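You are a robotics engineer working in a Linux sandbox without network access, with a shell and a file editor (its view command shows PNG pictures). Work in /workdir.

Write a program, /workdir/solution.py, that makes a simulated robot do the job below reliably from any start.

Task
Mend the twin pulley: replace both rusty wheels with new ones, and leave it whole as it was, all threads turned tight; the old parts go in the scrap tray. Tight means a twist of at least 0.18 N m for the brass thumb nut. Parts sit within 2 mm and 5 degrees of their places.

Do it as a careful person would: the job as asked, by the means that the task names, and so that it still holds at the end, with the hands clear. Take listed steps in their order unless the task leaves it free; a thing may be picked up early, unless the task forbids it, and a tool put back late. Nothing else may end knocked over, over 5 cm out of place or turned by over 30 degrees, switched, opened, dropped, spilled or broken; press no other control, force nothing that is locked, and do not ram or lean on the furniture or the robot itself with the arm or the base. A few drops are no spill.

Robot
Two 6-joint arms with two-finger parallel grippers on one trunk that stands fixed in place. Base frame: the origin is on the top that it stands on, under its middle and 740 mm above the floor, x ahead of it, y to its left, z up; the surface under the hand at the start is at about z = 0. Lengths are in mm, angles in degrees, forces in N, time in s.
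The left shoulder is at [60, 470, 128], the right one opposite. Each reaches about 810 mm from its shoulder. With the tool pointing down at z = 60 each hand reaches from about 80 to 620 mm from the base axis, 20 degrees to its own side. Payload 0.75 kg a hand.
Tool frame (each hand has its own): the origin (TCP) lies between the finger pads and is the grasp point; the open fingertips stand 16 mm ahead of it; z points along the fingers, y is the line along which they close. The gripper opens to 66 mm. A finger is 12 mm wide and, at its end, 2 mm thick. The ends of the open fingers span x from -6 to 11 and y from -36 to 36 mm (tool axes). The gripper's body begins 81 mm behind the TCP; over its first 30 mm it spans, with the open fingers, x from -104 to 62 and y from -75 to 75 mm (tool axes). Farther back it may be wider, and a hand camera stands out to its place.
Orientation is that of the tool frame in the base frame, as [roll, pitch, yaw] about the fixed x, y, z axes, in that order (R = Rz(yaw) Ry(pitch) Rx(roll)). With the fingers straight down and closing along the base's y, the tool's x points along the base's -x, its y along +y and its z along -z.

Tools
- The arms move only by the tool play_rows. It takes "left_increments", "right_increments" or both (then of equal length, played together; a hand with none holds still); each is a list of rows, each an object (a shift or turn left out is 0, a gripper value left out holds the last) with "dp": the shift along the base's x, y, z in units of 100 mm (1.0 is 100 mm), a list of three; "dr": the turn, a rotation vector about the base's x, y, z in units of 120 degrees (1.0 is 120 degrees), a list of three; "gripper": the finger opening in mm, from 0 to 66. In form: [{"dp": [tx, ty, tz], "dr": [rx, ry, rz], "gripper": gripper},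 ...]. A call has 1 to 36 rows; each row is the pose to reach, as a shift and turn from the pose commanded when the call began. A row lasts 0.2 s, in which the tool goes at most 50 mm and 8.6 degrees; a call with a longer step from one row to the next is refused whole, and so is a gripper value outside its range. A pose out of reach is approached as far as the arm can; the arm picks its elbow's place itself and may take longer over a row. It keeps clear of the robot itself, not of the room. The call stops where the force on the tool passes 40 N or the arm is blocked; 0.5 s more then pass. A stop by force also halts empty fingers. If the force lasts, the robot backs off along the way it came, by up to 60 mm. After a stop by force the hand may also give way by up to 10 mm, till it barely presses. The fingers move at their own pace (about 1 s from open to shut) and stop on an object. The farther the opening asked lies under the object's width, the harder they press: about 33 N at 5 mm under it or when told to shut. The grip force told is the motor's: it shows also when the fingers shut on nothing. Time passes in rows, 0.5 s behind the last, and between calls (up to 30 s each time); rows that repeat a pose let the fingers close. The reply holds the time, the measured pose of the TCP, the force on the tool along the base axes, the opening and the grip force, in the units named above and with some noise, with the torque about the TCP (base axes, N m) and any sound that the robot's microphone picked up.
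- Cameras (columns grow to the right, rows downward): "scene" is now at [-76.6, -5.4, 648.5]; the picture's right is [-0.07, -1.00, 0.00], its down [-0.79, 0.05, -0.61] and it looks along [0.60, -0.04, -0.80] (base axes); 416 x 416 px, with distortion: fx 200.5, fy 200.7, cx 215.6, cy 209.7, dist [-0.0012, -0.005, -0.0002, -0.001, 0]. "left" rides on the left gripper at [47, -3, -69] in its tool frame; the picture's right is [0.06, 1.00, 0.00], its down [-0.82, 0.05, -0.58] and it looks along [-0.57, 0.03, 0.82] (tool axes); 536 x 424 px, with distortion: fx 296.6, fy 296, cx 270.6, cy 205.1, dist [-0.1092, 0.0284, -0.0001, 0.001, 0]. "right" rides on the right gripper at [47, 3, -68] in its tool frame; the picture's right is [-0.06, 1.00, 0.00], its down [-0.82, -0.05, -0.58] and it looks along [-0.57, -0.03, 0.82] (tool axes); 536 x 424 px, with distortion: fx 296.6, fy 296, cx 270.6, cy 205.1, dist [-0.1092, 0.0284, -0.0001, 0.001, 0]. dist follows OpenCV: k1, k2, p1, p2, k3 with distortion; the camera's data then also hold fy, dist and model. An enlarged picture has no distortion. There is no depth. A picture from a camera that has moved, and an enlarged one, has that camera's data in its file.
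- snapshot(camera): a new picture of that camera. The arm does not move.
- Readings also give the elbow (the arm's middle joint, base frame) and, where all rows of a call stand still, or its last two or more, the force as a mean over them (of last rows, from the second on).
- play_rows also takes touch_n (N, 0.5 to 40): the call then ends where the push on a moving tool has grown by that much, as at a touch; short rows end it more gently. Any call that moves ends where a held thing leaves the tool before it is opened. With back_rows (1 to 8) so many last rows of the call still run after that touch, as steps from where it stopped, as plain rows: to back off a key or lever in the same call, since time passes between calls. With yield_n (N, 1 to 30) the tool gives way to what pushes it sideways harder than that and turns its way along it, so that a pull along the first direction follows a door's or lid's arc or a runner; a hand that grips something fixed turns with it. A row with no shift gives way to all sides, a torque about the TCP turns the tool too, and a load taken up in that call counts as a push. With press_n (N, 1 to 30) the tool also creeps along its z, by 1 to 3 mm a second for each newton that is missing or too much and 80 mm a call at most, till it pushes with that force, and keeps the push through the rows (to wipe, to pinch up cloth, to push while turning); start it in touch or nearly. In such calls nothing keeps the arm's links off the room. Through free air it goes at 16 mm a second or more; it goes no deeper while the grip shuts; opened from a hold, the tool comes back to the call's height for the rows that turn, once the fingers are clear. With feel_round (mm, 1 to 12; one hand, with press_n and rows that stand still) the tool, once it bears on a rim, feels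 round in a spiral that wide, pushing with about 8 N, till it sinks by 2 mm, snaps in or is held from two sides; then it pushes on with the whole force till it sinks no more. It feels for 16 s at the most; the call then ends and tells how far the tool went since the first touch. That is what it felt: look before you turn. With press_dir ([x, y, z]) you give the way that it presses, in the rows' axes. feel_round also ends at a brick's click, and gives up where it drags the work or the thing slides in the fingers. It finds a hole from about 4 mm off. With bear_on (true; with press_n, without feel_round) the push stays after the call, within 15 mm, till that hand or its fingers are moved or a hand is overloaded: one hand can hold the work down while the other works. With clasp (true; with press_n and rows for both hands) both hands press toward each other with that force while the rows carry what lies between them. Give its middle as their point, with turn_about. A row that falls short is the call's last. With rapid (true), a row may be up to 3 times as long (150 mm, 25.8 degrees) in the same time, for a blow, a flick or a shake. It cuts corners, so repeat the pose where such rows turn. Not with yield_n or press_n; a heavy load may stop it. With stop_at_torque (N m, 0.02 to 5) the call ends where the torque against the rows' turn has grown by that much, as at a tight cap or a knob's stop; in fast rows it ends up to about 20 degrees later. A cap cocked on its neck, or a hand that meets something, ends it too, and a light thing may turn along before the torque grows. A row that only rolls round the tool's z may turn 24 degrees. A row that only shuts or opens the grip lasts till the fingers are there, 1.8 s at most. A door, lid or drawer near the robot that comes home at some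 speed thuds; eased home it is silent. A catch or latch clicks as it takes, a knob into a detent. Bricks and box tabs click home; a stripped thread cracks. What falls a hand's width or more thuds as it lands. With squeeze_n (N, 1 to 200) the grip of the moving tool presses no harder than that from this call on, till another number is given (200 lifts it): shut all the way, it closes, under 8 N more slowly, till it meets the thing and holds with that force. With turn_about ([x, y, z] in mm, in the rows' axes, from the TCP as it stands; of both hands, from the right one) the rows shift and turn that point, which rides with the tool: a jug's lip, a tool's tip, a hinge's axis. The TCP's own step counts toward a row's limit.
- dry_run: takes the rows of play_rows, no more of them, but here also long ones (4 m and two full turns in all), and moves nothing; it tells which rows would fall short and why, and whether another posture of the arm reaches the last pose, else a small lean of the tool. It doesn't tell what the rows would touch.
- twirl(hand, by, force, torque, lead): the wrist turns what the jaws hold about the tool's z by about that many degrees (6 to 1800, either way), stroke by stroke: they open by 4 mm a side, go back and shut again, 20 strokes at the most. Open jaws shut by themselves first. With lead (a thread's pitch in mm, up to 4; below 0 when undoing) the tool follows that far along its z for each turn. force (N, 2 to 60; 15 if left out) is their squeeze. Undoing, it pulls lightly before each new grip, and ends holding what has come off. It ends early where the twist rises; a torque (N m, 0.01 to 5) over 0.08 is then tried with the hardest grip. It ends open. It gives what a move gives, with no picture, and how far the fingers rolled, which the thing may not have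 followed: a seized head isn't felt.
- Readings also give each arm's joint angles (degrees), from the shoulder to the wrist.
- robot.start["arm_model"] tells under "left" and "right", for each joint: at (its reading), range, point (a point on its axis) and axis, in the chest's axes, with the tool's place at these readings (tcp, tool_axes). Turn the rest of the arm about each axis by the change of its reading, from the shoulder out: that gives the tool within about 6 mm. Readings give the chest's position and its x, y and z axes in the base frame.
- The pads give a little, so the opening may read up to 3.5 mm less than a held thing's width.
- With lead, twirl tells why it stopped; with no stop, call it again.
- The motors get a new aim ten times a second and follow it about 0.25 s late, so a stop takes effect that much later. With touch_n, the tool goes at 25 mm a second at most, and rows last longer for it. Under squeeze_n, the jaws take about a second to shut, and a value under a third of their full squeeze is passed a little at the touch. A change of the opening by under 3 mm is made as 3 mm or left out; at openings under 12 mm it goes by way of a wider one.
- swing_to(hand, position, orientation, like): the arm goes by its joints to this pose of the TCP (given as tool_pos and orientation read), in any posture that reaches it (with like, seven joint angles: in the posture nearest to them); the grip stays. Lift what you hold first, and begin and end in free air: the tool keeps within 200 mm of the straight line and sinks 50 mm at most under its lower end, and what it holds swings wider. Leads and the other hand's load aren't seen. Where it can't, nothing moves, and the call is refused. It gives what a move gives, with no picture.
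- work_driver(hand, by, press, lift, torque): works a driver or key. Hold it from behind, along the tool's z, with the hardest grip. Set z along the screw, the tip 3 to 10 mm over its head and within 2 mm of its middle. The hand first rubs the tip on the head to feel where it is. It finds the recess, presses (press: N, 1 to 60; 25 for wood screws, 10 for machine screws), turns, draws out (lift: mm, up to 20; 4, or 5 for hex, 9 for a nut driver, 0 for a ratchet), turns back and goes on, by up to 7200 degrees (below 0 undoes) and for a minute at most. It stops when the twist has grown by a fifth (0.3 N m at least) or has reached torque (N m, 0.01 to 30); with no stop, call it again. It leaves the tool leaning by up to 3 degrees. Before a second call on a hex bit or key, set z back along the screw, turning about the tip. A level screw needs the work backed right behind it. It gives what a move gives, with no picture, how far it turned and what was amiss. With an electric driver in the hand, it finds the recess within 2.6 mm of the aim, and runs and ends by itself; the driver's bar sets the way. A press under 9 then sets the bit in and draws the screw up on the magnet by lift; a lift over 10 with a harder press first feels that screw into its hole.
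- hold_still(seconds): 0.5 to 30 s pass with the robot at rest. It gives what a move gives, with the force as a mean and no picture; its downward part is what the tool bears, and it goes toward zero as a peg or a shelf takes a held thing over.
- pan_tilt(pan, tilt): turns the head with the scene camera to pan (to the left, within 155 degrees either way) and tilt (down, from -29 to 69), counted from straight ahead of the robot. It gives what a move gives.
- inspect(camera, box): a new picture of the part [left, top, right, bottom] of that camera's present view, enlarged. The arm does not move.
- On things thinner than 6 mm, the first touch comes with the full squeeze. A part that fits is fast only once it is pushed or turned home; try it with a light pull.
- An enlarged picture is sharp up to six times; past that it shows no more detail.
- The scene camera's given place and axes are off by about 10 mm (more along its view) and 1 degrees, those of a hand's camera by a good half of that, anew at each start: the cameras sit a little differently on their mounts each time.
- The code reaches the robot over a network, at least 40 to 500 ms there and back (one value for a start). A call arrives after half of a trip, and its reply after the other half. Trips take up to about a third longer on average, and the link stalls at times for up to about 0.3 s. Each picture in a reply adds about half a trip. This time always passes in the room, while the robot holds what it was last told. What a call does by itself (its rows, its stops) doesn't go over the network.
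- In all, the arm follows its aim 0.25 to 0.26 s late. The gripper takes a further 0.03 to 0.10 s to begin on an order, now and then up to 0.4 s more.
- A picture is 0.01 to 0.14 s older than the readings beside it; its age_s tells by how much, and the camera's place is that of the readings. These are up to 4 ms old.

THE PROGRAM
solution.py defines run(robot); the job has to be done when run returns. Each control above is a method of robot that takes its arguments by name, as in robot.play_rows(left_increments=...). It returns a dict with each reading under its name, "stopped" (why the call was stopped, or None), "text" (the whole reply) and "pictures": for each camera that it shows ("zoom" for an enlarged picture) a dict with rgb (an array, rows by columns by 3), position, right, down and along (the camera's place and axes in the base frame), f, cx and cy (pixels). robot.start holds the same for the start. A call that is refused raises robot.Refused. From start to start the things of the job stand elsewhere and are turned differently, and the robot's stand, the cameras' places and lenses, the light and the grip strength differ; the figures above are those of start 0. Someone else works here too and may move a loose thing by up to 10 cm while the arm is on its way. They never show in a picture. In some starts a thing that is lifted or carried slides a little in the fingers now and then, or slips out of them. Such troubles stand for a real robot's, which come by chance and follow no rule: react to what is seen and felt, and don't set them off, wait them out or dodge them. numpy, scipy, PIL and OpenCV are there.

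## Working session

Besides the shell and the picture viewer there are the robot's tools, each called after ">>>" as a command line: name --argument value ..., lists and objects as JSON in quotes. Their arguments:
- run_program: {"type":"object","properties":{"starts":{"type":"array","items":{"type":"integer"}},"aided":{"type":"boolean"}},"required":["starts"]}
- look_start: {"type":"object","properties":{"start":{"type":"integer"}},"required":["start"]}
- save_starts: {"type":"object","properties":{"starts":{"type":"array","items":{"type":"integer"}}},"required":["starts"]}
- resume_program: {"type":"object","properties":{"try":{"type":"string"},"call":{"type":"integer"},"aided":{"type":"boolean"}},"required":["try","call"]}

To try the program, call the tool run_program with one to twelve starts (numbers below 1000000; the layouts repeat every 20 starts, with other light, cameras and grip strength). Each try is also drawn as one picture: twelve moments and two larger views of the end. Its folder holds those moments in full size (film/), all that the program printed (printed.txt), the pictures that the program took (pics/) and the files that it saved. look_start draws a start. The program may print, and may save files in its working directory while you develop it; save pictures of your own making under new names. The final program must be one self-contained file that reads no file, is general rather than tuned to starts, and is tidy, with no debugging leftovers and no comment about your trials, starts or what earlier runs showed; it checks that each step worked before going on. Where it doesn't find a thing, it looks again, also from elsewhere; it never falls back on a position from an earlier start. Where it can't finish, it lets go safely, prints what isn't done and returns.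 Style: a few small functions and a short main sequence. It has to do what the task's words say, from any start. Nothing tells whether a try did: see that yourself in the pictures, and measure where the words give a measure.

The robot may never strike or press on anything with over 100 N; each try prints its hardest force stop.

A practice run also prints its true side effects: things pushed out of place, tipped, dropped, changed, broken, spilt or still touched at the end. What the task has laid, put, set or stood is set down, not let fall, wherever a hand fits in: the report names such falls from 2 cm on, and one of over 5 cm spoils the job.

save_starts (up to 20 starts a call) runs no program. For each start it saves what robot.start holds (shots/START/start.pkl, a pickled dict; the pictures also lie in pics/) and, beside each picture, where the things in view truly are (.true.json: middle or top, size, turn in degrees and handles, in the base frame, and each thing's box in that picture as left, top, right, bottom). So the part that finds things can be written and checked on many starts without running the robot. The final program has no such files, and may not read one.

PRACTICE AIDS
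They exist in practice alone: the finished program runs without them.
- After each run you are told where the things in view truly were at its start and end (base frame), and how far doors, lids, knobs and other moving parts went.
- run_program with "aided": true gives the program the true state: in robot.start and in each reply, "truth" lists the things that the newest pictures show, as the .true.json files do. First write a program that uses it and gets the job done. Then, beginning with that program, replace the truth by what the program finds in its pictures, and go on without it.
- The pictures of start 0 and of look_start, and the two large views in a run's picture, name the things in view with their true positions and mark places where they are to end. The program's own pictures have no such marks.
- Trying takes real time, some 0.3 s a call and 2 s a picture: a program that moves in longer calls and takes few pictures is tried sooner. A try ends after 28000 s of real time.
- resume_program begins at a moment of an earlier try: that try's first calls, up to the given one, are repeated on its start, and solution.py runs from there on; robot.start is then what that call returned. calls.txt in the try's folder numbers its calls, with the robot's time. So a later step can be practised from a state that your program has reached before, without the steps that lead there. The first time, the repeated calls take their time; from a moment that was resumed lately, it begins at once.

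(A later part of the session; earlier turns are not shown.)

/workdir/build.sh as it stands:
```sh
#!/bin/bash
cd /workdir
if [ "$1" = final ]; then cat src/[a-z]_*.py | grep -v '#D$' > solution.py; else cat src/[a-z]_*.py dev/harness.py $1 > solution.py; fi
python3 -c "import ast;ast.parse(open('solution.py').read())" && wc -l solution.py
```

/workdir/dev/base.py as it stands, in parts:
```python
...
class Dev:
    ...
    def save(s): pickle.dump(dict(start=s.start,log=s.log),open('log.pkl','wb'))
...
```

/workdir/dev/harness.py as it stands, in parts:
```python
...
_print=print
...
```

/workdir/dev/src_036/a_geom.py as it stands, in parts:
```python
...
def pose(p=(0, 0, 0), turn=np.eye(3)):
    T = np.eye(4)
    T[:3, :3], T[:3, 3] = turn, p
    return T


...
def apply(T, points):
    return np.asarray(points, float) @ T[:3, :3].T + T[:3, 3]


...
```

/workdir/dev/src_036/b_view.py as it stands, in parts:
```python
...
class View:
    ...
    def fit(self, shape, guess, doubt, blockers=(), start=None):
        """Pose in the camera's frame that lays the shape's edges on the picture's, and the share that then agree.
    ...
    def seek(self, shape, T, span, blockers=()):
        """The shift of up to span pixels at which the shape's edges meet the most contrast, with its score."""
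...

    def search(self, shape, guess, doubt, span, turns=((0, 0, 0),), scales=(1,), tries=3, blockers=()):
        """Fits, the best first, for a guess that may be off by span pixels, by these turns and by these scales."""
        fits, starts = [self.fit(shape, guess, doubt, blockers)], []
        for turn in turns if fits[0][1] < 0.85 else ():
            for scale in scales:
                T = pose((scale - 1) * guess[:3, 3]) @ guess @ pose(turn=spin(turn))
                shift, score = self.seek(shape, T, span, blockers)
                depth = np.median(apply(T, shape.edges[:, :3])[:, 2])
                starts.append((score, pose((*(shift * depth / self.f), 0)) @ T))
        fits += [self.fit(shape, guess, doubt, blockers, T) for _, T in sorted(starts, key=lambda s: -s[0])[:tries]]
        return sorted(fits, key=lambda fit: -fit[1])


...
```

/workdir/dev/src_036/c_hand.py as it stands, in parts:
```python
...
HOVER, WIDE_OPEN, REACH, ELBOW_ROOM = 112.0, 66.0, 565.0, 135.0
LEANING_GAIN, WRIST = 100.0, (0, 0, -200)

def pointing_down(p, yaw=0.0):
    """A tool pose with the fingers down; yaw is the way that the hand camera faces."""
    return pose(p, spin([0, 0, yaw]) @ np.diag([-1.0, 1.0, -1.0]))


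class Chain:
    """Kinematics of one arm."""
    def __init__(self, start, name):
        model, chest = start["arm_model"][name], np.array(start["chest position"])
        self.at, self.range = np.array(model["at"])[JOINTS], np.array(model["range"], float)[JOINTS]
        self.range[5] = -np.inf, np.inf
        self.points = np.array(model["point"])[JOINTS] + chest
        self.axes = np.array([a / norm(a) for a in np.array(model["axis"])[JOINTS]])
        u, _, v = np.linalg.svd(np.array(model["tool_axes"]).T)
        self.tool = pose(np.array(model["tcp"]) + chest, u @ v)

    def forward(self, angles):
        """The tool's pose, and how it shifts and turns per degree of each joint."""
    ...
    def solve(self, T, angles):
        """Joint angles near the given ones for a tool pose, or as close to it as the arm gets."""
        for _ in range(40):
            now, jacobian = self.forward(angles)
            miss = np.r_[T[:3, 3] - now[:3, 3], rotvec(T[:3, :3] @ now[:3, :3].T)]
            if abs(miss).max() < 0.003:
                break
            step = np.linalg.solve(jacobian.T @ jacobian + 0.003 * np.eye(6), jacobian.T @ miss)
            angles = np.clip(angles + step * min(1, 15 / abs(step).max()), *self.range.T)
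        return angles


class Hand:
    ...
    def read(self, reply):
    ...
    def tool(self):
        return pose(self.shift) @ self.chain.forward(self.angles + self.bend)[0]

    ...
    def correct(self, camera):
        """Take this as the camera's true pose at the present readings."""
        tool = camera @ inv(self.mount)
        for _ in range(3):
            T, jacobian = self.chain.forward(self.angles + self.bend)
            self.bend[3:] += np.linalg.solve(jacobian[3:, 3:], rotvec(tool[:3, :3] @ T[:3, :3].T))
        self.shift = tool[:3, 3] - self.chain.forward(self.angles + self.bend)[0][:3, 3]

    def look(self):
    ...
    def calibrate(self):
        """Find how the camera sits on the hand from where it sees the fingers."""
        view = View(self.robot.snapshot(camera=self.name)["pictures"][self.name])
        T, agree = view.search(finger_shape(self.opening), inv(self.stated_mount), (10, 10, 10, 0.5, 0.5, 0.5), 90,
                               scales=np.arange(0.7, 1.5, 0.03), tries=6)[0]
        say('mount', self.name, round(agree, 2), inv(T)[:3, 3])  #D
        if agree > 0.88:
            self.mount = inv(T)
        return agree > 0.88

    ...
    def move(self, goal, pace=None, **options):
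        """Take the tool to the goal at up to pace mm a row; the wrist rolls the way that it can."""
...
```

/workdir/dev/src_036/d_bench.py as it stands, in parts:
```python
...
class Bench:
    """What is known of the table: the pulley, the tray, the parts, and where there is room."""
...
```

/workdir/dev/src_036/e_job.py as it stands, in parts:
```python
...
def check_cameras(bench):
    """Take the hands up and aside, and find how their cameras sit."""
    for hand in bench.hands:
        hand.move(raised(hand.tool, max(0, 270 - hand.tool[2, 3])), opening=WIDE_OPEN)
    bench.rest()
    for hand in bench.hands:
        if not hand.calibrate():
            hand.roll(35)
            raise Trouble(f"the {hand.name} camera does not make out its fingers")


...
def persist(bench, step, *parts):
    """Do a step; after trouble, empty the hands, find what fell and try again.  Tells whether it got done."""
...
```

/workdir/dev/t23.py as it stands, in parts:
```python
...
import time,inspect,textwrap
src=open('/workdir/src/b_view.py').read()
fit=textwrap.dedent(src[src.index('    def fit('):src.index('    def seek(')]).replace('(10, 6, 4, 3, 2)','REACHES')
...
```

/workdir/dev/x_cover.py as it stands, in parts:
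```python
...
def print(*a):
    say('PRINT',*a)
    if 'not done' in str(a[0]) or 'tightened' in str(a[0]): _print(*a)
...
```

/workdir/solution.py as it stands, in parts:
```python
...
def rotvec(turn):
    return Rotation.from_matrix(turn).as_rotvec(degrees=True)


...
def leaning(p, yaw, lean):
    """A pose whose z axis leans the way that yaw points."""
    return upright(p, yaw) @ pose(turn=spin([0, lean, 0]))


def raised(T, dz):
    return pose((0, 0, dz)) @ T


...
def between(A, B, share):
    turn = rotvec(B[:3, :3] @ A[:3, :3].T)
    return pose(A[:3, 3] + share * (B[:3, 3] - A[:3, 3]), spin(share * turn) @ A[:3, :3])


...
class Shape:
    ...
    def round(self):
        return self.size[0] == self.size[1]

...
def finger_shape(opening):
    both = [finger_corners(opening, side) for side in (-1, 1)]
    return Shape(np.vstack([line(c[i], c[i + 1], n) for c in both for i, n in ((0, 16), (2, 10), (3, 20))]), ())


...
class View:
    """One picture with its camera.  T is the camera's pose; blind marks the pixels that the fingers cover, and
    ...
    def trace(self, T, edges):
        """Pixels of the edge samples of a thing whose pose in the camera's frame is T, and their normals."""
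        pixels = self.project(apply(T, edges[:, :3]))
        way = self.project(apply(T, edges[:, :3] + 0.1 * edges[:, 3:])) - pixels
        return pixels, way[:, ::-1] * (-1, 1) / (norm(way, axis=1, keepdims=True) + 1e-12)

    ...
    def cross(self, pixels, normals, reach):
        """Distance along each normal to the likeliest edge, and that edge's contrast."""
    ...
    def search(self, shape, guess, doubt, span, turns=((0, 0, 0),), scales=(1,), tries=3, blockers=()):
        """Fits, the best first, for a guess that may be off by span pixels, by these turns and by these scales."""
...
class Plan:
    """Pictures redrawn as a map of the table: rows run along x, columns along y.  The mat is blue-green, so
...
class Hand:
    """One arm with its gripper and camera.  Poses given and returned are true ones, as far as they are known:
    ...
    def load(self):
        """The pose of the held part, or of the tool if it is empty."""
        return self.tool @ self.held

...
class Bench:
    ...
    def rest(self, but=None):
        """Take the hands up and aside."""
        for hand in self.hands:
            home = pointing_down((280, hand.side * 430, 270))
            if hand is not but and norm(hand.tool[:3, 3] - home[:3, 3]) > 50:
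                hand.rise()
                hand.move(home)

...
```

View /workdir/dev/m.png

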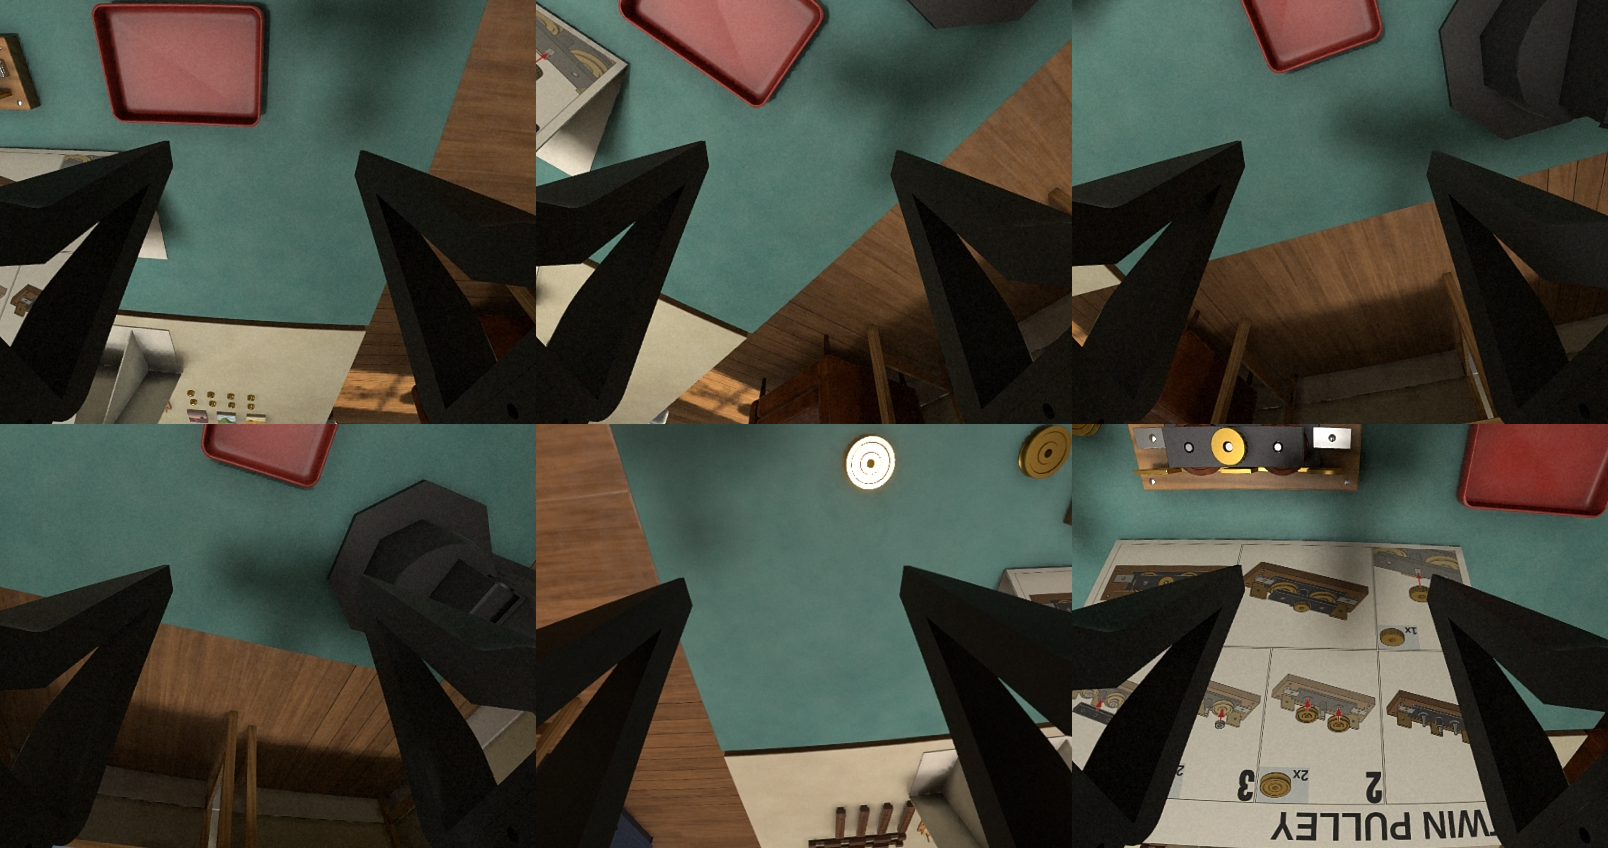

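```bash
cd /workdir && cat > dev/t40.py <<'E'
import sys,json,pickle,glob
sys.path.insert(0,'/workdir')
import numpy as np, cv2
from PIL import Image
import importlib.util
spec=importlib.util.spec_from_file_location('S','/workdir/solution.py'); S=importlib.util.module_from_spec(spec); sys.modules['S']=S; spec.loader.exec_module(S)
from numpy.linalg import inv,norm
np.set_printoptions(precision=1,suppress=True,linewidth=200)
def pic(f):
    d=json.load(open(f+'.json')); d['rgb']=np.array(Image.open(f+'.png').convert('RGB')); return d
class R: pass
if __name__=='__main__':
    r=R(); r.start=pickle.load(open('shots/2127/start.pkl','rb'))
    h=S.Hand(r,'left',np.zeros(S.Plan.GRID.shape[:2]))
    print(h.stated_mount, r.start['left_grip_width'])
    ims=[]
    for n in ('006_left','011_left','015_left','020_left','000_left'):
        d=pic(f'runs/036_start2127/pics/{n}')
        if 'f' not in d: print(d.keys())
        v=S.View(d)
        fits=v.search(S.finger_shape(66),inv(h.stated_mount),(10,10,10,.5,.5,.5),90,scales=np.arange(.7,1.5,.03),tries=6)
        print(n,[(round(a,2),(inv(T)-h.stated_mount)[:3,3]) for T,a in fits[:4]], S.rotvec((fits[0][0]@h.stated_mount)[:3,:3]))
        T=fits[0][0]; e=S.finger_shape(66).edges; px,nn=v.trace(T,e); g,c=v.cross(px,nn,3); print(np.round(g,1))
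        im=cv2.resize(d['rgb'],None,fx=2,fy=2)
        for p,gg in zip(px,g): cv2.circle(im,tuple(int(x) for x in p*2+.5),2,(0,255,0) if abs(gg)<1 else (255,0,0),-1)
        ims.append(im[200:848,100:1000])
    Image.fromarray(np.hstack([ims[0],ims[3]])).save('dev/m.png')
E
python3 dev/t40.py; python3 - <<'E'
import pickle
for s in (2043,):
    st=pickle.load(open(f'/workdir/shots/{s}/start.pkl','rb'))
    print({k:v for k,v in st.items() if k not in('pictures','arm_model','text')})
    print(st['arm_model']['left'])
E
```

```text
[[  0.1  -0.8  -0.6  47.1]
 [  1.    0.    0.   -3.2]
 [ -0.   -0.6   0.8 -69.4]
 [  0.    0.    0.    1. ]] 66.0
006_left [(0.86, array([-1. , -1.9,  1.6]))] [-0.1 -0.8  0.9]
[ 0.3  0.3 -0.2 -0.   0.2  0.2 -0.8 -0.2 -0.3 -0.4 -0.4 -0.5 -0.6 -0.7 -0.8 -0.9  0.1  0.1  0.  -0.1 -0.2 -0.5 -0.5 -0.8 -0.7 -0.3  1.   1.   0.9  0.7  0.6  0.2  0.7  0.4  0.3  0.2  0.2  0.2  0.1
 -0.2 -0.3 -0.4 -0.6 -0.7 -0.8 -1.1  0.1 -0.1 -0.   0.  -0.  -0.1 -0.1 -0.3 -0.2 -0.4 -0.4 -0.3 -0.3 -0.3 -0.4 -0.4 -2.1  2.4  2.6 -0.6 -0.9 -1.3 -0.8 -0.9 -2.8 -2.2 -0.3  1.   0.4  0.4  0.4  0.4
  0.3  0.   0.1  0.   0.1 -0.1 -0.2 -0.4 -0.3 -0.5 -0.6 -0.4 -0.7 -0.8]
011_left [(0.86, array([-0.9, -1.9,  1.6]))] [-0.  -0.8  0.9]
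[ 0.3  0.2  0.1  0.  -0.  -0.1 -0.1 -0.2 -0.4 -0.4 -0.5 -0.5 -0.7 -0.8 -0.8 -0.9  0.1  0.1 -0.  -0.1 -0.2 -0.5 -0.5 -0.8 -0.7 -0.3  1.1  1.1  1.   0.8  0.7  0.7  0.7  0.5  0.5  0.3  0.2  0.2  0.1
 -0.1 -0.1 -0.3 -0.4 -0.6 -0.6 -0.7  0.1 -0.  -0.1 -0.1 -0.  -0.2 -0.2 -0.2 -0.2 -0.3 -0.3 -0.2 -0.2 -0.4 -0.4 -0.4  0.7  0.7  1.1  1.2  0.   0.   0.9 -0.3  1.4  1.4 -0.2  0.8  0.4  0.4  0.2  0.3
  0.3 -0.2  0.1 -0.1  0.1 -0.1 -0.4 -0.2 -0.2 -0.4 -0.4 -0.4 -0.8 -0.9]
015_left [(0.87, array([-0.9, -1.9,  1.6]))] [-0.  -0.8  0.9]
[ 0.3  0.2  0.1  0.   0.  -0.1 -0.2 -0.2 -0.4 -0.4 -0.5 -0.5 -0.7 -0.8 -0.9 -0.9  0.1  0.1  0.  -0.1 -0.1 -0.4 -0.4 -0.7 -0.7 -0.3  1.   1.   1.   0.8  0.7  0.7  0.6  0.5  0.4  0.2  0.2  0.1  0.1
 -0.2 -0.3 -0.4 -0.6 -0.8 -0.8 -1.1  0.2 -0.1 -0.1 -0.   0.  -0.1 -0.2 -0.3 -0.2 -0.3 -0.4 -0.3 -0.3 -0.3 -0.3 -0.5 -2.  -1.6 -1.5 -1.1 -0.6 -1.4 -0.8 -0.5  0.6  0.8 -0.   0.7  0.4  0.3  0.2  0.3
  0.2  0.2 -0.  -0.1 -0.  -0.4 -0.5 -0.5 -0.1 -0.5 -0.6 -0.9 -0.5 -1.1]
020_left [(0.92, array([ 3.1,  2.3, -8.9])), (0.92, array([ 3.1,  2.3, -8.9])), (0.92, array([ 3.1,  2.3, -8.9])), (0.92, array([ 3.1,  2.3, -8.9]))] [ 0.2 -0.1 -0.3]
[-0.1 -0.1 -0.  -0.  -0.  -0.   0.  -0.   0.  -0.1 -0.  -0.1 -0.1 -0.  -0.1 -0.1  0.3  0.4  0.4  0.3  0.3  0.3  0.1  0.1  0.  -0.  -0.1 -0.1 -0.1 -0.  -0.1 -0.2 -0.  -0.1 -0.1 -0.1 -0.1 -0.1 -0.1
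 -0.1 -0.1 -0.2  0.  -0.1 -0.1 -0.1 -0.3 -0.2  0.1  0.3  0.1  0.6  0.5  1.  -0.  -0.   0.2  0.   0.1 -0.1  0.   0.   0.1 -0.5 -0.4 -0.2 -0.2 -0.5 -0.5 -0.   0.8  0.4 -0.4 -0.2  0.7  1.2  0.9  1.4
  0.1  0.  -0.1  0.  -0.   0.1  0.   0.   0.2 -0.   0.2 -0.   0.1  0. ]
000_left [(0.98, array([ 3. ,  2.2, -8.7])), (0.98, array([ 3. ,  2.2, -8.7])), (0.98, array([ 3. ,  2.2, -8.7])), (0.83, array([-1. , -2. ,  1.6]))] [ 0.2 -0.1 -0.3]
[ 0.1 -0.   0.  -1.6 -0.4  0.2 -0.  -0.8 -0.2  0.  -0.  -0.1 -0.7 -1.  -0.3  0.   0.5  0.5  0.5  0.5  0.4  0.3  0.   0.1  0.1  0.  -0.1 -0.1 -0.  -0.  -0.1 -0.1 -0.  -0.1 -0.1 -0.  -0.1 -0.2 -0.1
 -0.1 -0.1 -0.2 -0.2 -0.3 -0.1 -0.1  0.2  0.1  0.  -0.   0.   0.1  0.1  0.   0.1  0.1  0.   0.1  0.  -0.2 -0.2 -0.1 -0.  -0.  -0.1 -0.1 -0.2 -0.3 -0.1 -0.1 -0.  -0.1  0.1  0.   0.1  0.1  0.   0.2
  0.2  0.1  0.1  0.   0.   0.2 -0.   0.1  0.1 -0.   0.1  0.   0.1  0. ]
{'stopped': None, 't': 0.0, 'left_tool_pos': [351.5, 38.2, 231.8], 'left_orientation': [179.2, -0.6, 179.6], 'left_force': [-0.2, -0.4, 0.3], 'left_ft_torque': [0.04, 0.01, 0.04], 'left_grip_width': 66.0, 'left_gripper_force': 0.1, 'left_joint angles': [56.0, 49.2, 0.0, 10.2, 0.1, 121.6, 55.6], 'left_elbow': [209.0, 250.1, 279.0], 'right_tool_pos': [301.4, -290.7, 321.4], 'right_orientation': [-179.3, -0.8, -180.0], 'right_force': [0.0, -0.6, 0.5], 'right_ft_torque': [0.02, -0.06, 0.0], 'right_grip_width': 66.0, 'right_gripper_force': 0.1, 'right_joint angles': [36.6, -7.9, 0.0, 80.9, 0.0, 108.1, 36.5], 'right_elbow': [74.0, -459.9, 433.0], 'chest position': [0.0, -0.1, 128.0], 'chest axes': [[1.0, -0.0002, 0.0], [0.0002, 1.0, 0.0], [0.0, 0.0, 1.0]], 'head pan, tilt': [4.1, 55.9]}
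{'at': [55.96, 49.21, 0.0, 10.19, 0.06, 121.59, 55.55], 'range': [[-175.0, 175.0], [-104.0, 70.0], [0.0, 0.0], [2.0, 178.0], [-175.0, 175.0], [-105.0, 126.0], [-175.0, 175.0]], 'point': [[60.0, 470.0, -48.0], [60.0, 470.0, 0.0], [60.0, 470.0, 0.0], [208.9, 249.6, 150.9], [305.3, 106.9, 252.7], [353.5, 35.6, 303.6], [352.4, 37.0, 198.9]], 'axis': [[0.0, 0.0, -1.0], [0.8286, 0.5598, 0.0], [0.0, 0.0, 0.0], [0.8286, 0.5598, 0.0], [-0.4819, 0.7133, -0.509], [0.8289, 0.5593, -0.0009], [0.0105, -0.0139, 0.9998]], 'slides': [False, False, False, False, False, False, False], 'tcp': [351.5, 38.3, 103.9], 'tool_axes': [[-0.9999, 0.0067, 0.0098], [0.0069, 0.9999, 0.0138], [-0.0097, 0.0139, -0.9999]]}
```

View /workdir/dev/m.png

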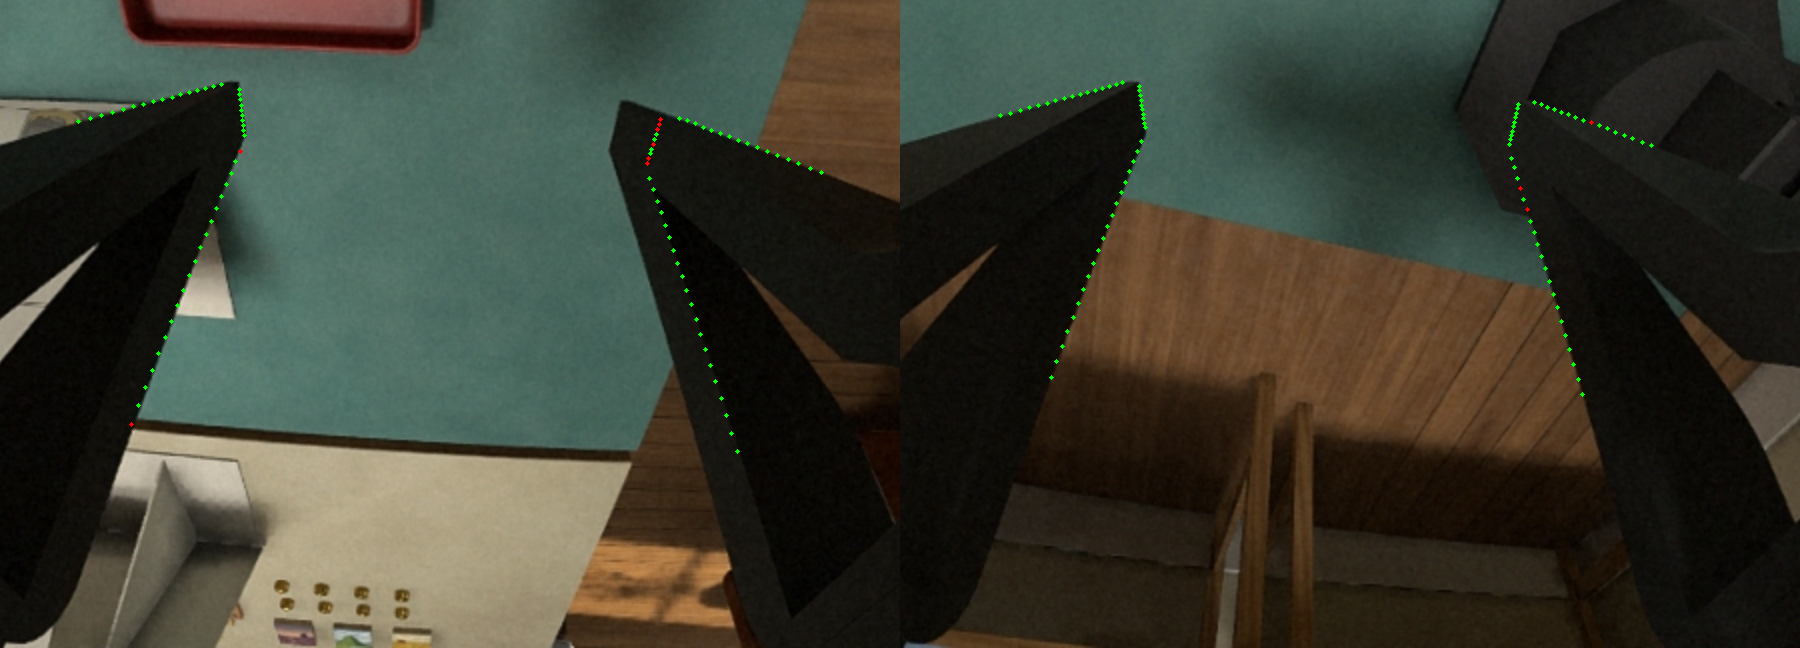

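```bash
cd /workdir && cat > dev/t41.py <<'E'
import sys; sys.path.insert(0,'/workdir/dev')
from t40 import *
import os
from multiprocessing import Pool
def one(a):
    run,name=a
    st=pic(f'{run}/pics/000_{name}')
    fs=sorted(glob.glob(f'{run}/pics/*_{name}.png'))
    if len(fs)<2: return
    v=S.View(pic(fs[1][:-4]))
    mount=MOUNT[name]
    shape=S.finger_shape(66); guess=inv(mount); doubt=(10,10,10,.5,.5,.5)
    first=v.fit(shape,guess,doubt); starts=[]
    for scale in np.arange(.7,1.5,.03):
        T=S.pose((scale-1)*guess[:3,3])@guess
        shift,score=v.seek(shape,T,90); depth=np.median(S.apply(T,shape.edges[:,:3])[:,2])
        starts.append((score,S.pose((*(shift*depth/v.f),0))@T))
    fits=[first]+[v.fit(shape,guess,doubt,(),T) for _,T in sorted(starts,key=lambda s:-s[0])[:6]]
    fits.sort(key=lambda f:-f[1]); b=fits[0]
    others=[f[1] for f in fits if norm((inv(f[0])-inv(b[0]))[:3,3])>1.5]
    return os.path.basename(run),name,round(b[1],2),round(first[1],2),round(float(norm((inv(first[0])-inv(b[0]))[:3,3])),1),round(max(others+[0]),2),(inv(b[0])-mount)[:3,3]
r=R(); r.start=pickle.load(open('shots/0/start.pkl','rb'))
MOUNT={n:S.Hand(r,n,np.zeros(S.Plan.GRID.shape[:2])).stated_mount for n in('left','right')}
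if __name__=='__main__':
    runs=sorted(glob.glob('runs/02[2-9]_*')+glob.glob('runs/03*_*'))
    with Pool(6) as p: res=[x for x in p.map(one,[(a,n) for a in runs for n in('left','right')]) if x]
    print(len(res), np.percentile([x[2] for x in res],[0,2,5,10,50,100])*100)
    for x in res:
        if x[2]<0.95 or x[5]>0.8: print(*x)
E
python3 dev/t41.py; python3 - <<'E'
import pickle,glob
for f in sorted(glob.glob('/workdir/shots/*/start.pkl')):
    st=pickle.load(open(f,'rb'))
    print(f.split('/')[3],st['left_tool_pos'],st['left_joint angles'],st['right_tool_pos'],st['right_joint angles'][3])
E
```

```text
250 [ 96.  98.  99.  99. 100. 100.]
022_start167 right 1.0 1.0 0.0 0.85 [ 1.5  0.2 -8.5]
022_start169 right 1.0 1.0 0.0 0.83 [-1.   3.3  1.8]
022_start170 left 1.0 0.85 9.7 0.85 [-0.1 -4.2 -5.1]
022_start172 left 1.0 0.83 10.0 0.84 [ 0.1 -3.6 -1.2]
023_start172 left 0.99 0.82 10.0 0.83 [ 0.1 -3.6 -1.2]
023_start173 right 1.0 0.85 10.0 0.85 [ 1.9  5.  -1.3]
023_start175 right 1.0 1.0 0.0 0.87 [ 2.5  2.  -2.5]
023_start176 right 1.0 0.83 4.6 0.83 [-2.9 -1.4  3. ]
023_start177 right 1.0 0.66 8.4 0.87 [ 6.5  2.9 -8.8]
024_start182 left 1.0 0.4 8.1 0.82 [-4.2 -3.6  1.8]
024_start182 right 1.0 0.84 10.5 0.86 [  1.8   2.7 -12.1]
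025_start167 right 1.0 1.0 0.0 0.85 [ 1.5  0.2 -8.5]
025_start183 left 1.0 1.0 0.0 0.85 [-1.  -3.2 -6.7]
026_start185 left 1.0 0.36 3.1 0.82 [-6.  -0.2  2.6]
026_start187 left 0.99 0.42 5.9 0.84 [ 6.6 -1.3 -2.5]
026_start188 left 1.0 0.33 5.1 0.83 [-3.1 -3.3 -7.2]
026_start188 right 1.0 1.0 0.0 0.82 [-0.2  3.  -0.4]
026_start189 right 1.0 1.0 0.0 0.87 [ 2.   0.2 -9.6]
027_start167 right 1.0 1.0 0.0 0.85 [ 1.5  0.3 -8.5]
027_start188 left 1.0 0.33 5.0 0.83 [-3.1 -3.3 -7.2]
027_start188 right 1.0 1.0 0.0 0.82 [-0.2  3.  -0.4]
027_start196 left 1.0 0.62 8.9 0.87 [ 4.4  2.5 -6. ]
028_start204 left 0.99 0.99 0.0 0.82 [-3.7  0.6 -1.1]
028_start204 right 1.0 0.51 6.3 0.84 [-3.  -5.7  0.6]
028_start205 right 1.0 1.0 0.0 0.82 [-3.8 -2.6  0.7]
028_start209 right 1.0 1.0 0.0 0.84 [ 2.6 -0.6 -2.7]
029_start1053 right 1.0 0.47 6.4 0.85 [-2.1  4.7 -2.1]
029_start1137 right 1.0 0.83 11.6 0.83 [ 1.5 -3.  -4.8]
029_start1221 right 1.0 0.83 9.6 0.83 [ 1.2  5.9 -2.5]
030_start216 left 1.0 0.68 12.7 0.82 [-0.2  3.7 -7. ]
030_start223 right 1.0 0.43 6.4 0.83 [-0.7 -6.3 -4.5]
031_start227 right 1.0 0.87 11.4 0.87 [ 2.  -4.  -4.7]
031_start228 right 1.0 0.86 10.1 0.86 [ 1.6  4.6 -3.9]
031_start231 right 1.0 0.82 11.2 0.84 [ 6.4 -3.4 -6. ]
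032_start234 left 1.0 0.85 10.2 0.85 [ 1.9 -3.3 -2. ]
032_start236 right 1.0 1.0 0.0 0.84 [-0.9  2.9  5.3]
033_start238 right 1.0 1.0 0.0 0.88 [-0.6  2.6  2.4]
033_start239 right 1.0 1.0 0.0 0.83 [-0.5  2.8  0.8]
033_start241 right 1.0 1.0 0.0 0.86 [ 1.8  0.9 -2.3]
033_start243 left 1.0 1.0 0.0 0.83 [-2.2  0.3 -3. ]
034_start245 left 1.0 0.35 5.5 0.86 [ 2.1 -5.9  0.4]
034_start247 right 1.0 1.0 0.0 0.84 [ 0.3 -2.4 -2.2]
034_start248 left 1.0 1.0 0.0 0.82 [-0.5 -1.3 -4.5]
035_start250 right 0.99 0.99 0.0 0.85 [1.4 2.2 1.2]
035_start251 left 0.99 0.54 6.9 0.86 [-2.6 -2.6 -7.8]
036_start2000 right 1.0 1.0 0.0 0.83 [-1.7  1.5 -0.2]
036_start2085 left 1.0 0.38 11.1 0.85 [ 7.3 -0.2 -8.3]
036_start2127 left 1.0 0.85 11.9 0.85 [ 2.9  2.1 -9.2]
036_start2148 right 1.0 1.0 0.0 0.83 [-0.5 -1.7 -1.5]
036_start2237 left 1.0 1.0 0.0 0.84 [ 0.3 -1.5 -4.1]
0 [350.4, 44.5, 233.9] [55.7, 42.9, 0.0, 22.2, 0.0, 116.3, 55.2] [310.2, -281.2, 328.6] 76.3
1 [274.4, 90.2, 273.5] [60.5, 18.4, 0.0, 56.3, 0.1, 106.6, 60.2] [321.8, -143.6, 235.3] 71.9
10 [394.3, 469.6, 202.1] [0.2, -3.7, 0.0, 99.4, -0.2, 85.5, 0.2] [283.5, -308.6, 351.8] 77.5
11 [395.0, 469.4, 229.7] [0.2, -3.9, 0.0, 94.3, -0.1, 90.7, -0.1] [327.5, -338.6, 237.3] 100.3
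12 [310.6, 169.3, 236.1] [50.2, 7.1, 0.0, 79.6, 0.0, 94.5, 50.0] [275.0, -83.6, 265.8] 56.3
13 [327.4, 132.1, 235.3] [51.6, 15.4, 0.0, 68.1, 0.1, 97.8, 51.3] [316.9, -155.5, 277.1] 65.8
14 [345.1, 72.0, 234.0] [54.3, 30.8, 0.0, 44.0, 0.1, 106.6, 53.9] [309.5, -171.1, 262.1] 74.6
15 [342.7, 239.9, 259.5] [39.1, 2.1, 0.0, 81.5, 0.1, 97.6, 38.9] [345.9, -63.5, 234.0] 39.5
16 [394.3, 471.5, 201.9] [-0.3, -3.7, 0.0, 99.4, 0.0, 85.5, -0.3] [301.5, -367.6, 346.8] 81.5
17 [326.0, 135.5, 235.3] [51.5, 14.6, 0.0, 69.4, 0.0, 97.3, 51.1] [306.4, -176.4, 265.5] 75.4
18 [311.0, 169.7, 282.3] [50.1, 8.4, 0.0, 68.8, 0.0, 104.0, 49.9] [337.7, -97.3, 234.8] 55.9
19 [396.5, 468.0, 293.9] [0.3, -2.3, 0.0, 80.1, 0.0, 103.4, 0.3] [342.8, -373.1, 301.9] 86.2
2 [348.1, 60.0, 234.2] [54.9, 34.9, 0.0, 36.8, 0.0, 109.6, 54.6] [330.3, -256.1, 236.9] 90.8
2043 [351.5, 38.2, 231.8] [56.0, 49.2, 0.0, 10.2, 0.1, 121.6, 55.6] [301.4, -290.7, 321.4] 80.9
2127 [336.7, 107.1, 270.1] [52.7, 23.7, 0.0, 48.7, 0.0, 109.0, 52.3] [312.9, -162.2, 236.0] 77.7
3 [287.3, 17.9, 233.9] [63.3, 37.3, 0.0, 32.6, 0.1, 111.5, 62.8] [311.5, -279.6, 297.7] 83.9
4 [284.6, 50.5, 281.6] [61.8, 32.4, 0.0, 31.6, 0.1, 117.4, 61.5] [320.0, -269.2, 276.7] 86.0
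5 [316.5, 156.8, 236.1] [50.7, 9.8, 0.0, 75.9, 0.1, 95.5, 50.3] [264.9, -115.2, 287.4] 61.9
6 [285.1, 210.8, 283.8] [49.0, -1.5, 0.0, 81.1, 0.1, 101.4, 48.7] [286.5, -22.2, 234.1] 36.0
7 [271.1, 100.8, 280.6] [60.2, 16.0, 0.0, 58.5, 0.1, 106.7, 59.8] [323.4, -139.5, 235.5] 70.6
8 [348.0, 55.0, 234.1] [55.2, 36.7, 0.0, 33.7, 0.1, 111.0, 54.7] [354.2, -268.1, 236.9] 88.1
9 [279.3, 72.4, 267.1] [61.1, 22.8, 0.0, 50.7, 0.0, 107.9, 60.7] [304.9, -177.4, 235.8] 82.1
```

```bash
cd /workdir && cat > dev/x_open.py <<'E'
def _run(robot):
    bench = Bench(robot)
    ok = persist(bench, check_cameras)
    for i,(name,k,e) in enumerate(SPY.log):
        if name=='play_rows':
            n=list(k)[0].split('_')[0]
            if n=='left' and i<8: _print(i+1,n,len(k[n+'_increments']),np.array(k[n+'_increments'][-1]['dp'])*100,e[n+'_tool_pos'],e[n+'_joint angles'],e['stopped'],e['text'].split('\n')[0][:200])
    _print(ok,[(h.mount-h.stated_mount)[:3,3] for h in bench.hands])
E
./build.sh dev/x_open.py
```

```text
1593 solution.py
```

>>> run_program --starts '[2043]' --aided true

```text
start 2043: the program ran to its end; ended at 20 s after 15 calls; force stops 0; side effects: none; picture: runs/038_start2043/film.png
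truly, at the start (base frame, mm): new wheel middle [137.0, -105.0, 6.0], turned 121.0 degrees; new wheel middle [261.0, -276.0, 6.0], turned -115.0 degrees; pulley cover plate middle [240.0, -80.0, 53.0], turned -90.0 degrees; brass thumb nut middle [240.0, -80.0, 64.0], turned -90.0 degrees; rusty wheel middle [240.0, -40.0, 34.0], turned -90.0 degrees; rusty wheel middle [240.0, -120.0, 34.0], turned -90.0 degrees; scrap tray top [230.0, 230.0, 4.0], turned -90.0 degrees; leaflet middle [502.0, -30.0, 133.0], turned -95.0 degrees; scrap tray middle [230.0, 230.0, 14.0], turned -90.0 degrees
truly, at the end (base frame, mm): new wheel middle [137.0, -105.0, 6.0], turned 121.0 degrees; new wheel middle [261.0, -276.0, 6.0], turned -115.0 degrees; pulley cover plate middle [240.0, -80.0, 53.0], turned -90.0 degrees; brass thumb nut middle [240.0, -80.0, 64.0], turned -90.0 degrees; rusty wheel middle [240.0, -40.0, 34.0], turned -90.0 degrees; rusty wheel middle [240.0, -120.0, 34.0], turned -90.0 degrees; scrap tray top [230.0, 230.0, 4.0], turned -90.0 degrees; scrap tray middle [230.0, 230.0, 14.0], turned -90.0 degrees
[3] the left arm was unable to get there
[6] the left arm was unable to get there
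[9] the left arm was unable to get there
1 left 3 [-6.9 10.3 35.4] [348.5, 42.1, 242.7] [56.0, 47.8, 0.0, 10.7, 0.1, 122.0, 55.6] None t: 1.1
3 left 18 [213.4 469.2 -19.2] [561.3, 386.4, 201.3] [27.1, 62.8, 0.0, 14.7, -71.5, 125.7, -74.7] None t: 5.3
4 left 4 [-12.4   5.4  70.2] [553.3, 391.2, 257.3] [27.5, 57.8, 0.0, 13.6, -75.5, 125.2, -82.2] None t: 6.8
6 left 15 [-250.    44.5   25.9] [543.7, 391.3, 262.8] [27.4, 52.7, 0.0, 20.8, -70.6, 125.8, -80.1] None t: 9.0
7 left 2 [ 5.  -1.   3.8] [545.1, 393.0, 275.2] [27.4, 54.2, 0.0, 15.3, -73.0, 125.8, -84.2] None t: 10.0
True [array([ 5.7,  3. , -5.3]), array([-4.7,  3.9,  6.8])]
```

```bash
cd /workdir && python3 - <<'E'
import re
def sub(f,a,b):
    s=open(f).read(); assert s.count(a)==1,(f,a,s.count(a)); open(f,'w').write(s.replace(a,b))
sub('src/c_hand.py','''        self.range[5] = -np.inf, np.inf
''','''        self.range[2, 0], self.range[5] = STRAIGHTEST_ELBOW, (-np.inf, np.inf)
''')
sub('src/c_hand.py','LEANING_GAIN, WRIST = 100.0, (0, 0, -200)','LEANING_GAIN, WRIST, STRAIGHTEST_ELBOW = 100.0, (0, 0, -200), 17.0')
sub('src/c_hand.py','''        for _ in range(40):
            now, jacobian''','''        angles = np.clip(angles, *self.range.T)
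        for _ in range(40):
            now, jacobian''')
sub('src/c_hand.py','''            step = np.linalg.solve(jacobian.T @ jacobian + 0.003 * np.eye(6), jacobian.T @ miss)
''','''            for _ in range(3):
                step = np.linalg.solve(jacobian.T @ jacobian + 0.003 * np.eye(6), jacobian.T @ miss)
                at_stop = np.where(step < 0, angles <= self.range[:, 0], angles >= self.range[:, 1])
                jacobian = jacobian * ~at_stop
''')
sub('src/c_hand.py','''                               scales=np.arange(0.7, 1.5, 0.03), tries=6)[0]
        if agree > 0.88:
            self.mount = inv(T)
        return agree > 0.88''','''                               scales=np.arange(0.7, 1.5, 0.03), tries=6, enough=0.99)[0]
        if agree > 0.93:
            self.mount = inv(T)
        return agree > 0.93''')
sub('src/b_view.py','''scales=(1,), tries=3, blockers=()):
        """Fits, the best first, for a guess that may be off by span pixels, by these turns and by these scales."""''','''scales=(1,), tries=3, blockers=(), enough=0.85):
        """Fits, the best first, for a guess that may be off by span pixels, by these turns and by these scales.
        If enough edges agree with a fit from the guess itself, no other is tried."""''')
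sub('src/b_view.py','fits[0][1] < 0.85 else','fits[0][1] < enough else')
sub('src/e_job.py','''    for hand in bench.hands:
        hand.move(raised(hand.tool, max(0, 270 - hand.tool[2, 3])), opening=WIDE_OPEN)
    bench.rest()
''','''    bench.rest()
''')
E
./build.sh final; awk 'length>120' solution.py
cat > dev/t42.py <<'E'
import sys; sys.path.insert(0,'/workdir/dev')
from t40 import *
spec=importlib.util.spec_from_file_location('O','/workdir/dev/final_036.py'); O=importlib.util.module_from_spec(spec); sys.modules['O']=O; spec.loader.exec_module(O)
import time
st=pickle.load(open('shots/2043/start.pkl','rb'))
for M in (O,S):
    c=M.Chain(st,'left'); a0=np.array([50,10,75,0,95,50.]); t=time.time()
    print(M.__name__)
    for r,z,lean in [(500,112,0),(565,112,0),(575,112,0),(575,137,0),(590,137,0),(620,137,0),(520,232,0),(520,270,0),(450,270,0),(660,20,-32),(680,112,-32),(130,112,0),(130,20,30),(220,270,0),(100,20,0)]:
        T=M.leaning((60+r*.6,470-r*.8,z),-53,lean)@M.pointing_down((0,0,0)); a=a0
        A=c.forward(a0)[0]
        for s in np.linspace(0,1,17)[1:]: a=c.solve(M.between(A,T,s),a)
        F=c.forward(a)[0]; b=a
        for s in np.linspace(0,1,17)[1:]: b=c.solve(M.between(F,A,s),b)
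        print(r,z,lean,a,(F-T)[:3,3],M.rotvec(F[:3,:3]@T[:3,:3].T),'back',abs(b-a0).max().round(1))
    print(time.time()-t)
E
python3 dev/t42.py
```

```text
1522 solution.py
O
500 112 0 [53.1 30.4 68.1 -0.  81.5  0.1] [-0.  0. -0.] [-0. -0.  0.] back 0.0
565 112 0 [53.1 49.5 33.9 -0.  96.6  0.1] [-0.  0. -0.] [-0. -0.  0.] back 0.0
575 112 0 [ 53.1  56.1  21.1  -0.  102.8   0.1] [-0.  0. -0.] [-0. -0.  0.] back 0.0
575 137 0 [ 53.1  54.3  20.1  -0.  104.7   0.1] [-2.7  3.6 -1.6] [-0.7 -0.5  0. ] back 0.0
590 137 0 [ 53.1  60.9   7.6  -0.  109.6   0.1] [-7.7 10.3 -4.6] [-1.6 -1.2  0. ] back 73.0
620 137 0 [ 53.1  55.5  19.9  -0.  100.2   0.1] [-19.9  26.6 -11.4] [-3.6 -2.7  0. ] back 0.0
520 232 0 [ 53.1  42.2  23.9  -0.  113.9   0.1] [-0.  0. -0.] [-0. -0.  0.] back 0.0
520 270 0 [ 53.1  46.9   7.8  -0.  123.8   0.1] [-6.   8.  -6.6] [-1.3 -0.9  0. ] back 73.0
450 270 0 [ 53.1  20.6  53.5  -0.  105.9   0.1] [-0.  0. -0.] [-0. -0.  0.] back 0.0
660 20 -32 [53.1 49.6 57.3 -0.1 41.1  0.2] [-0.  0. -0.] [-0. -0.  0.] back 0.0
680 112 -32 [53.1 52.7 33.7 -0.1 61.7  0.1] [-0.  0. -0.] [-0. -0. -0.] back 0.0
130 112 0 [ 53.1 -42.8 147.6  -0.   75.2   0. ] [-0.  0. -0.] [-0.  0. -0.] back 0.0
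130 20 30 [ 53.1  -2.5 144.8   0.   67.8  -0. ] [-0.  0. -0.] [-0.  0.  0.] back 0.0
220 270 0 [ 53.1 -25.7 107.   -0.   98.8   0.1] [-0.  0. -0.] [-0. -0. -0.] back 0.0
100 20 0 [ 53.1 -38.5 165.4  -0.   53.1   0. ] [-0.  0. -0.] [-0.  0. -0.] back 0.0
0.5087087154388428
S
500 112 0 [53.1 30.4 68.1 -0.  81.5  0.1] [-0.  0. -0.] [-0. -0.  0.] back 0.0
565 112 0 [53.1 49.5 33.9 -0.  96.6  0.1] [-0.  0. -0.] [-0. -0.  0.] back 0.0
575 112 0 [ 53.1  56.1  21.1  -0.  102.8   0.1] [-0.  0. -0.] [-0. -0.  0.] back 0.0
575 137 0 [ 53.1  55.8  17.   -0.  105.4   0.1] [-0.3  0.4 -0.2] [-1.5 -1.1  0. ] back 0.0
590 137 0 [ 53.1  55.9  17.   -0.  101.4   0.1] [-1.   1.3 -0.6] [-4.6 -3.4  0. ] back 0.0
620 137 0 [53.1 56.4 17.  -0.  93.3  0.1] [-2.2  2.9 -1.3] [-10.6  -8.    0. ] back 0.0
520 232 0 [ 53.1  42.2  23.9  -0.  113.9   0.1] [-0.  0. -0.] [-0. -0.  0.] back 0.0
520 270 0 [ 53.1  41.7  17.   -0.  116.1   0.1] [-0.8  1.1 -1. ] [-4.1 -3.1  0. ] back 0.0
450 270 0 [ 53.1  20.6  53.5  -0.  105.9   0.1] [-0.  0. -0.] [-0. -0.  0.] back 0.0
660 20 -32 [53.1 49.6 57.3 -0.1 41.1  0.2] [-0.  0. -0.] [-0. -0.  0.] back 0.0
680 112 -32 [53.1 52.7 33.7 -0.1 61.7  0.1] [-0.  0. -0.] [-0. -0. -0.] back 0.0
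130 112 0 [ 53.1 -42.8 147.6  -0.   75.2   0. ] [-0.  0. -0.] [-0.  0. -0.] back 0.0
130 20 30 [ 53.1  -2.5 144.8   0.   67.8  -0. ] [-0.  0. -0.] [-0.  0.  0.] back 0.0
220 270 0 [ 53.1 -25.7 107.   -0.   98.8   0.1] [-0.  0. -0.] [-0. -0. -0.] back 0.0
100 20 0 [ 53.1 -38.5 165.4  -0.   53.1   0. ] [-0.  0. -0.] [-0.  0. -0.] back 0.0
0.3816800117492676Traceback (most recent call last):
  File "<stdin>", line 18, in <module>
  File "<stdin>", line 3, in sub
AssertionError: ('src/c_hand.py', '                               scales=np.arange(0.7, 1.5, 0.03), tries=6)[0]\n        if agree > 0.88:\n            self.mount = inv(T)\n        return agree > 0.88', 0)
```

```bash
cd /workdir && grep -n -A7 "def calibrate" src/c_hand.py | tail -5; python3 - <<'E'
def sub(f,a,b,n=1):
    s=open(f).read(); assert s.count(a)==n,(f,a,s.count(a)); open(f,'w').write(s.replace(a,b))
sub('src/c_hand.py','scales=np.arange(0.7, 1.5, 0.03), tries=6)[0]','scales=np.arange(0.7, 1.5, 0.03), tries=6, enough=0.99)[0]')
sub('src/c_hand.py','agree > 0.88','agree > 0.93',2)
sub('src/b_view.py','''scales=(1,), tries=3, blockers=()):
        """Fits, the best first, for a guess that may be off by span pixels, by these turns and by these scales."""''','''scales=(1,), tries=3, blockers=(), enough=0.85):
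        """Fits, the best first, for a guess that may be off by span pixels, by these turns and by these scales.
        If enough edges agree with a fit from the guess itself, no other is tried."""''')
sub('src/b_view.py','fits[0][1] < 0.85 else','fits[0][1] < enough else')
sub('src/e_job.py','''    for hand in bench.hands:
        hand.move(raised(hand.tool, max(0, 270 - hand.tool[2, 3])), opening=WIDE_OPEN)
    bench.rest()
''','''    bench.rest()
''')
E
./build.sh final; awk 'length>120' solution.py; cat > dev/x_open.py <<'E'
def _run(robot):
    bench = Bench(robot)
    ok = persist(bench, check_cameras)
    _print(ok,'elbows',robot.start['left_joint angles'][3],robot.start['right_joint angles'][3],[(h.tool[:3,3],h.angles,h.lead) for h in bench.hands],[(h.mount-h.stated_mount)[:3,3] for h in bench.hands])
E
./build.sh dev/x_open.py
```

```text
153-        T, agree = view.search(finger_shape(self.opening), inv(self.stated_mount), (10, 10, 10, 0.5, 0.5, 0.5), 90,
154-                               scales=np.arange(0.7, 1.5, 0.03), tries=6)[0]
155-        say('mount', self.name, round(agree, 2), inv(T)[:3, 3])  #D
156-        if agree > 0.88:
157-            self.mount = inv(T)
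1521 solution.py
1592 solution.py
```

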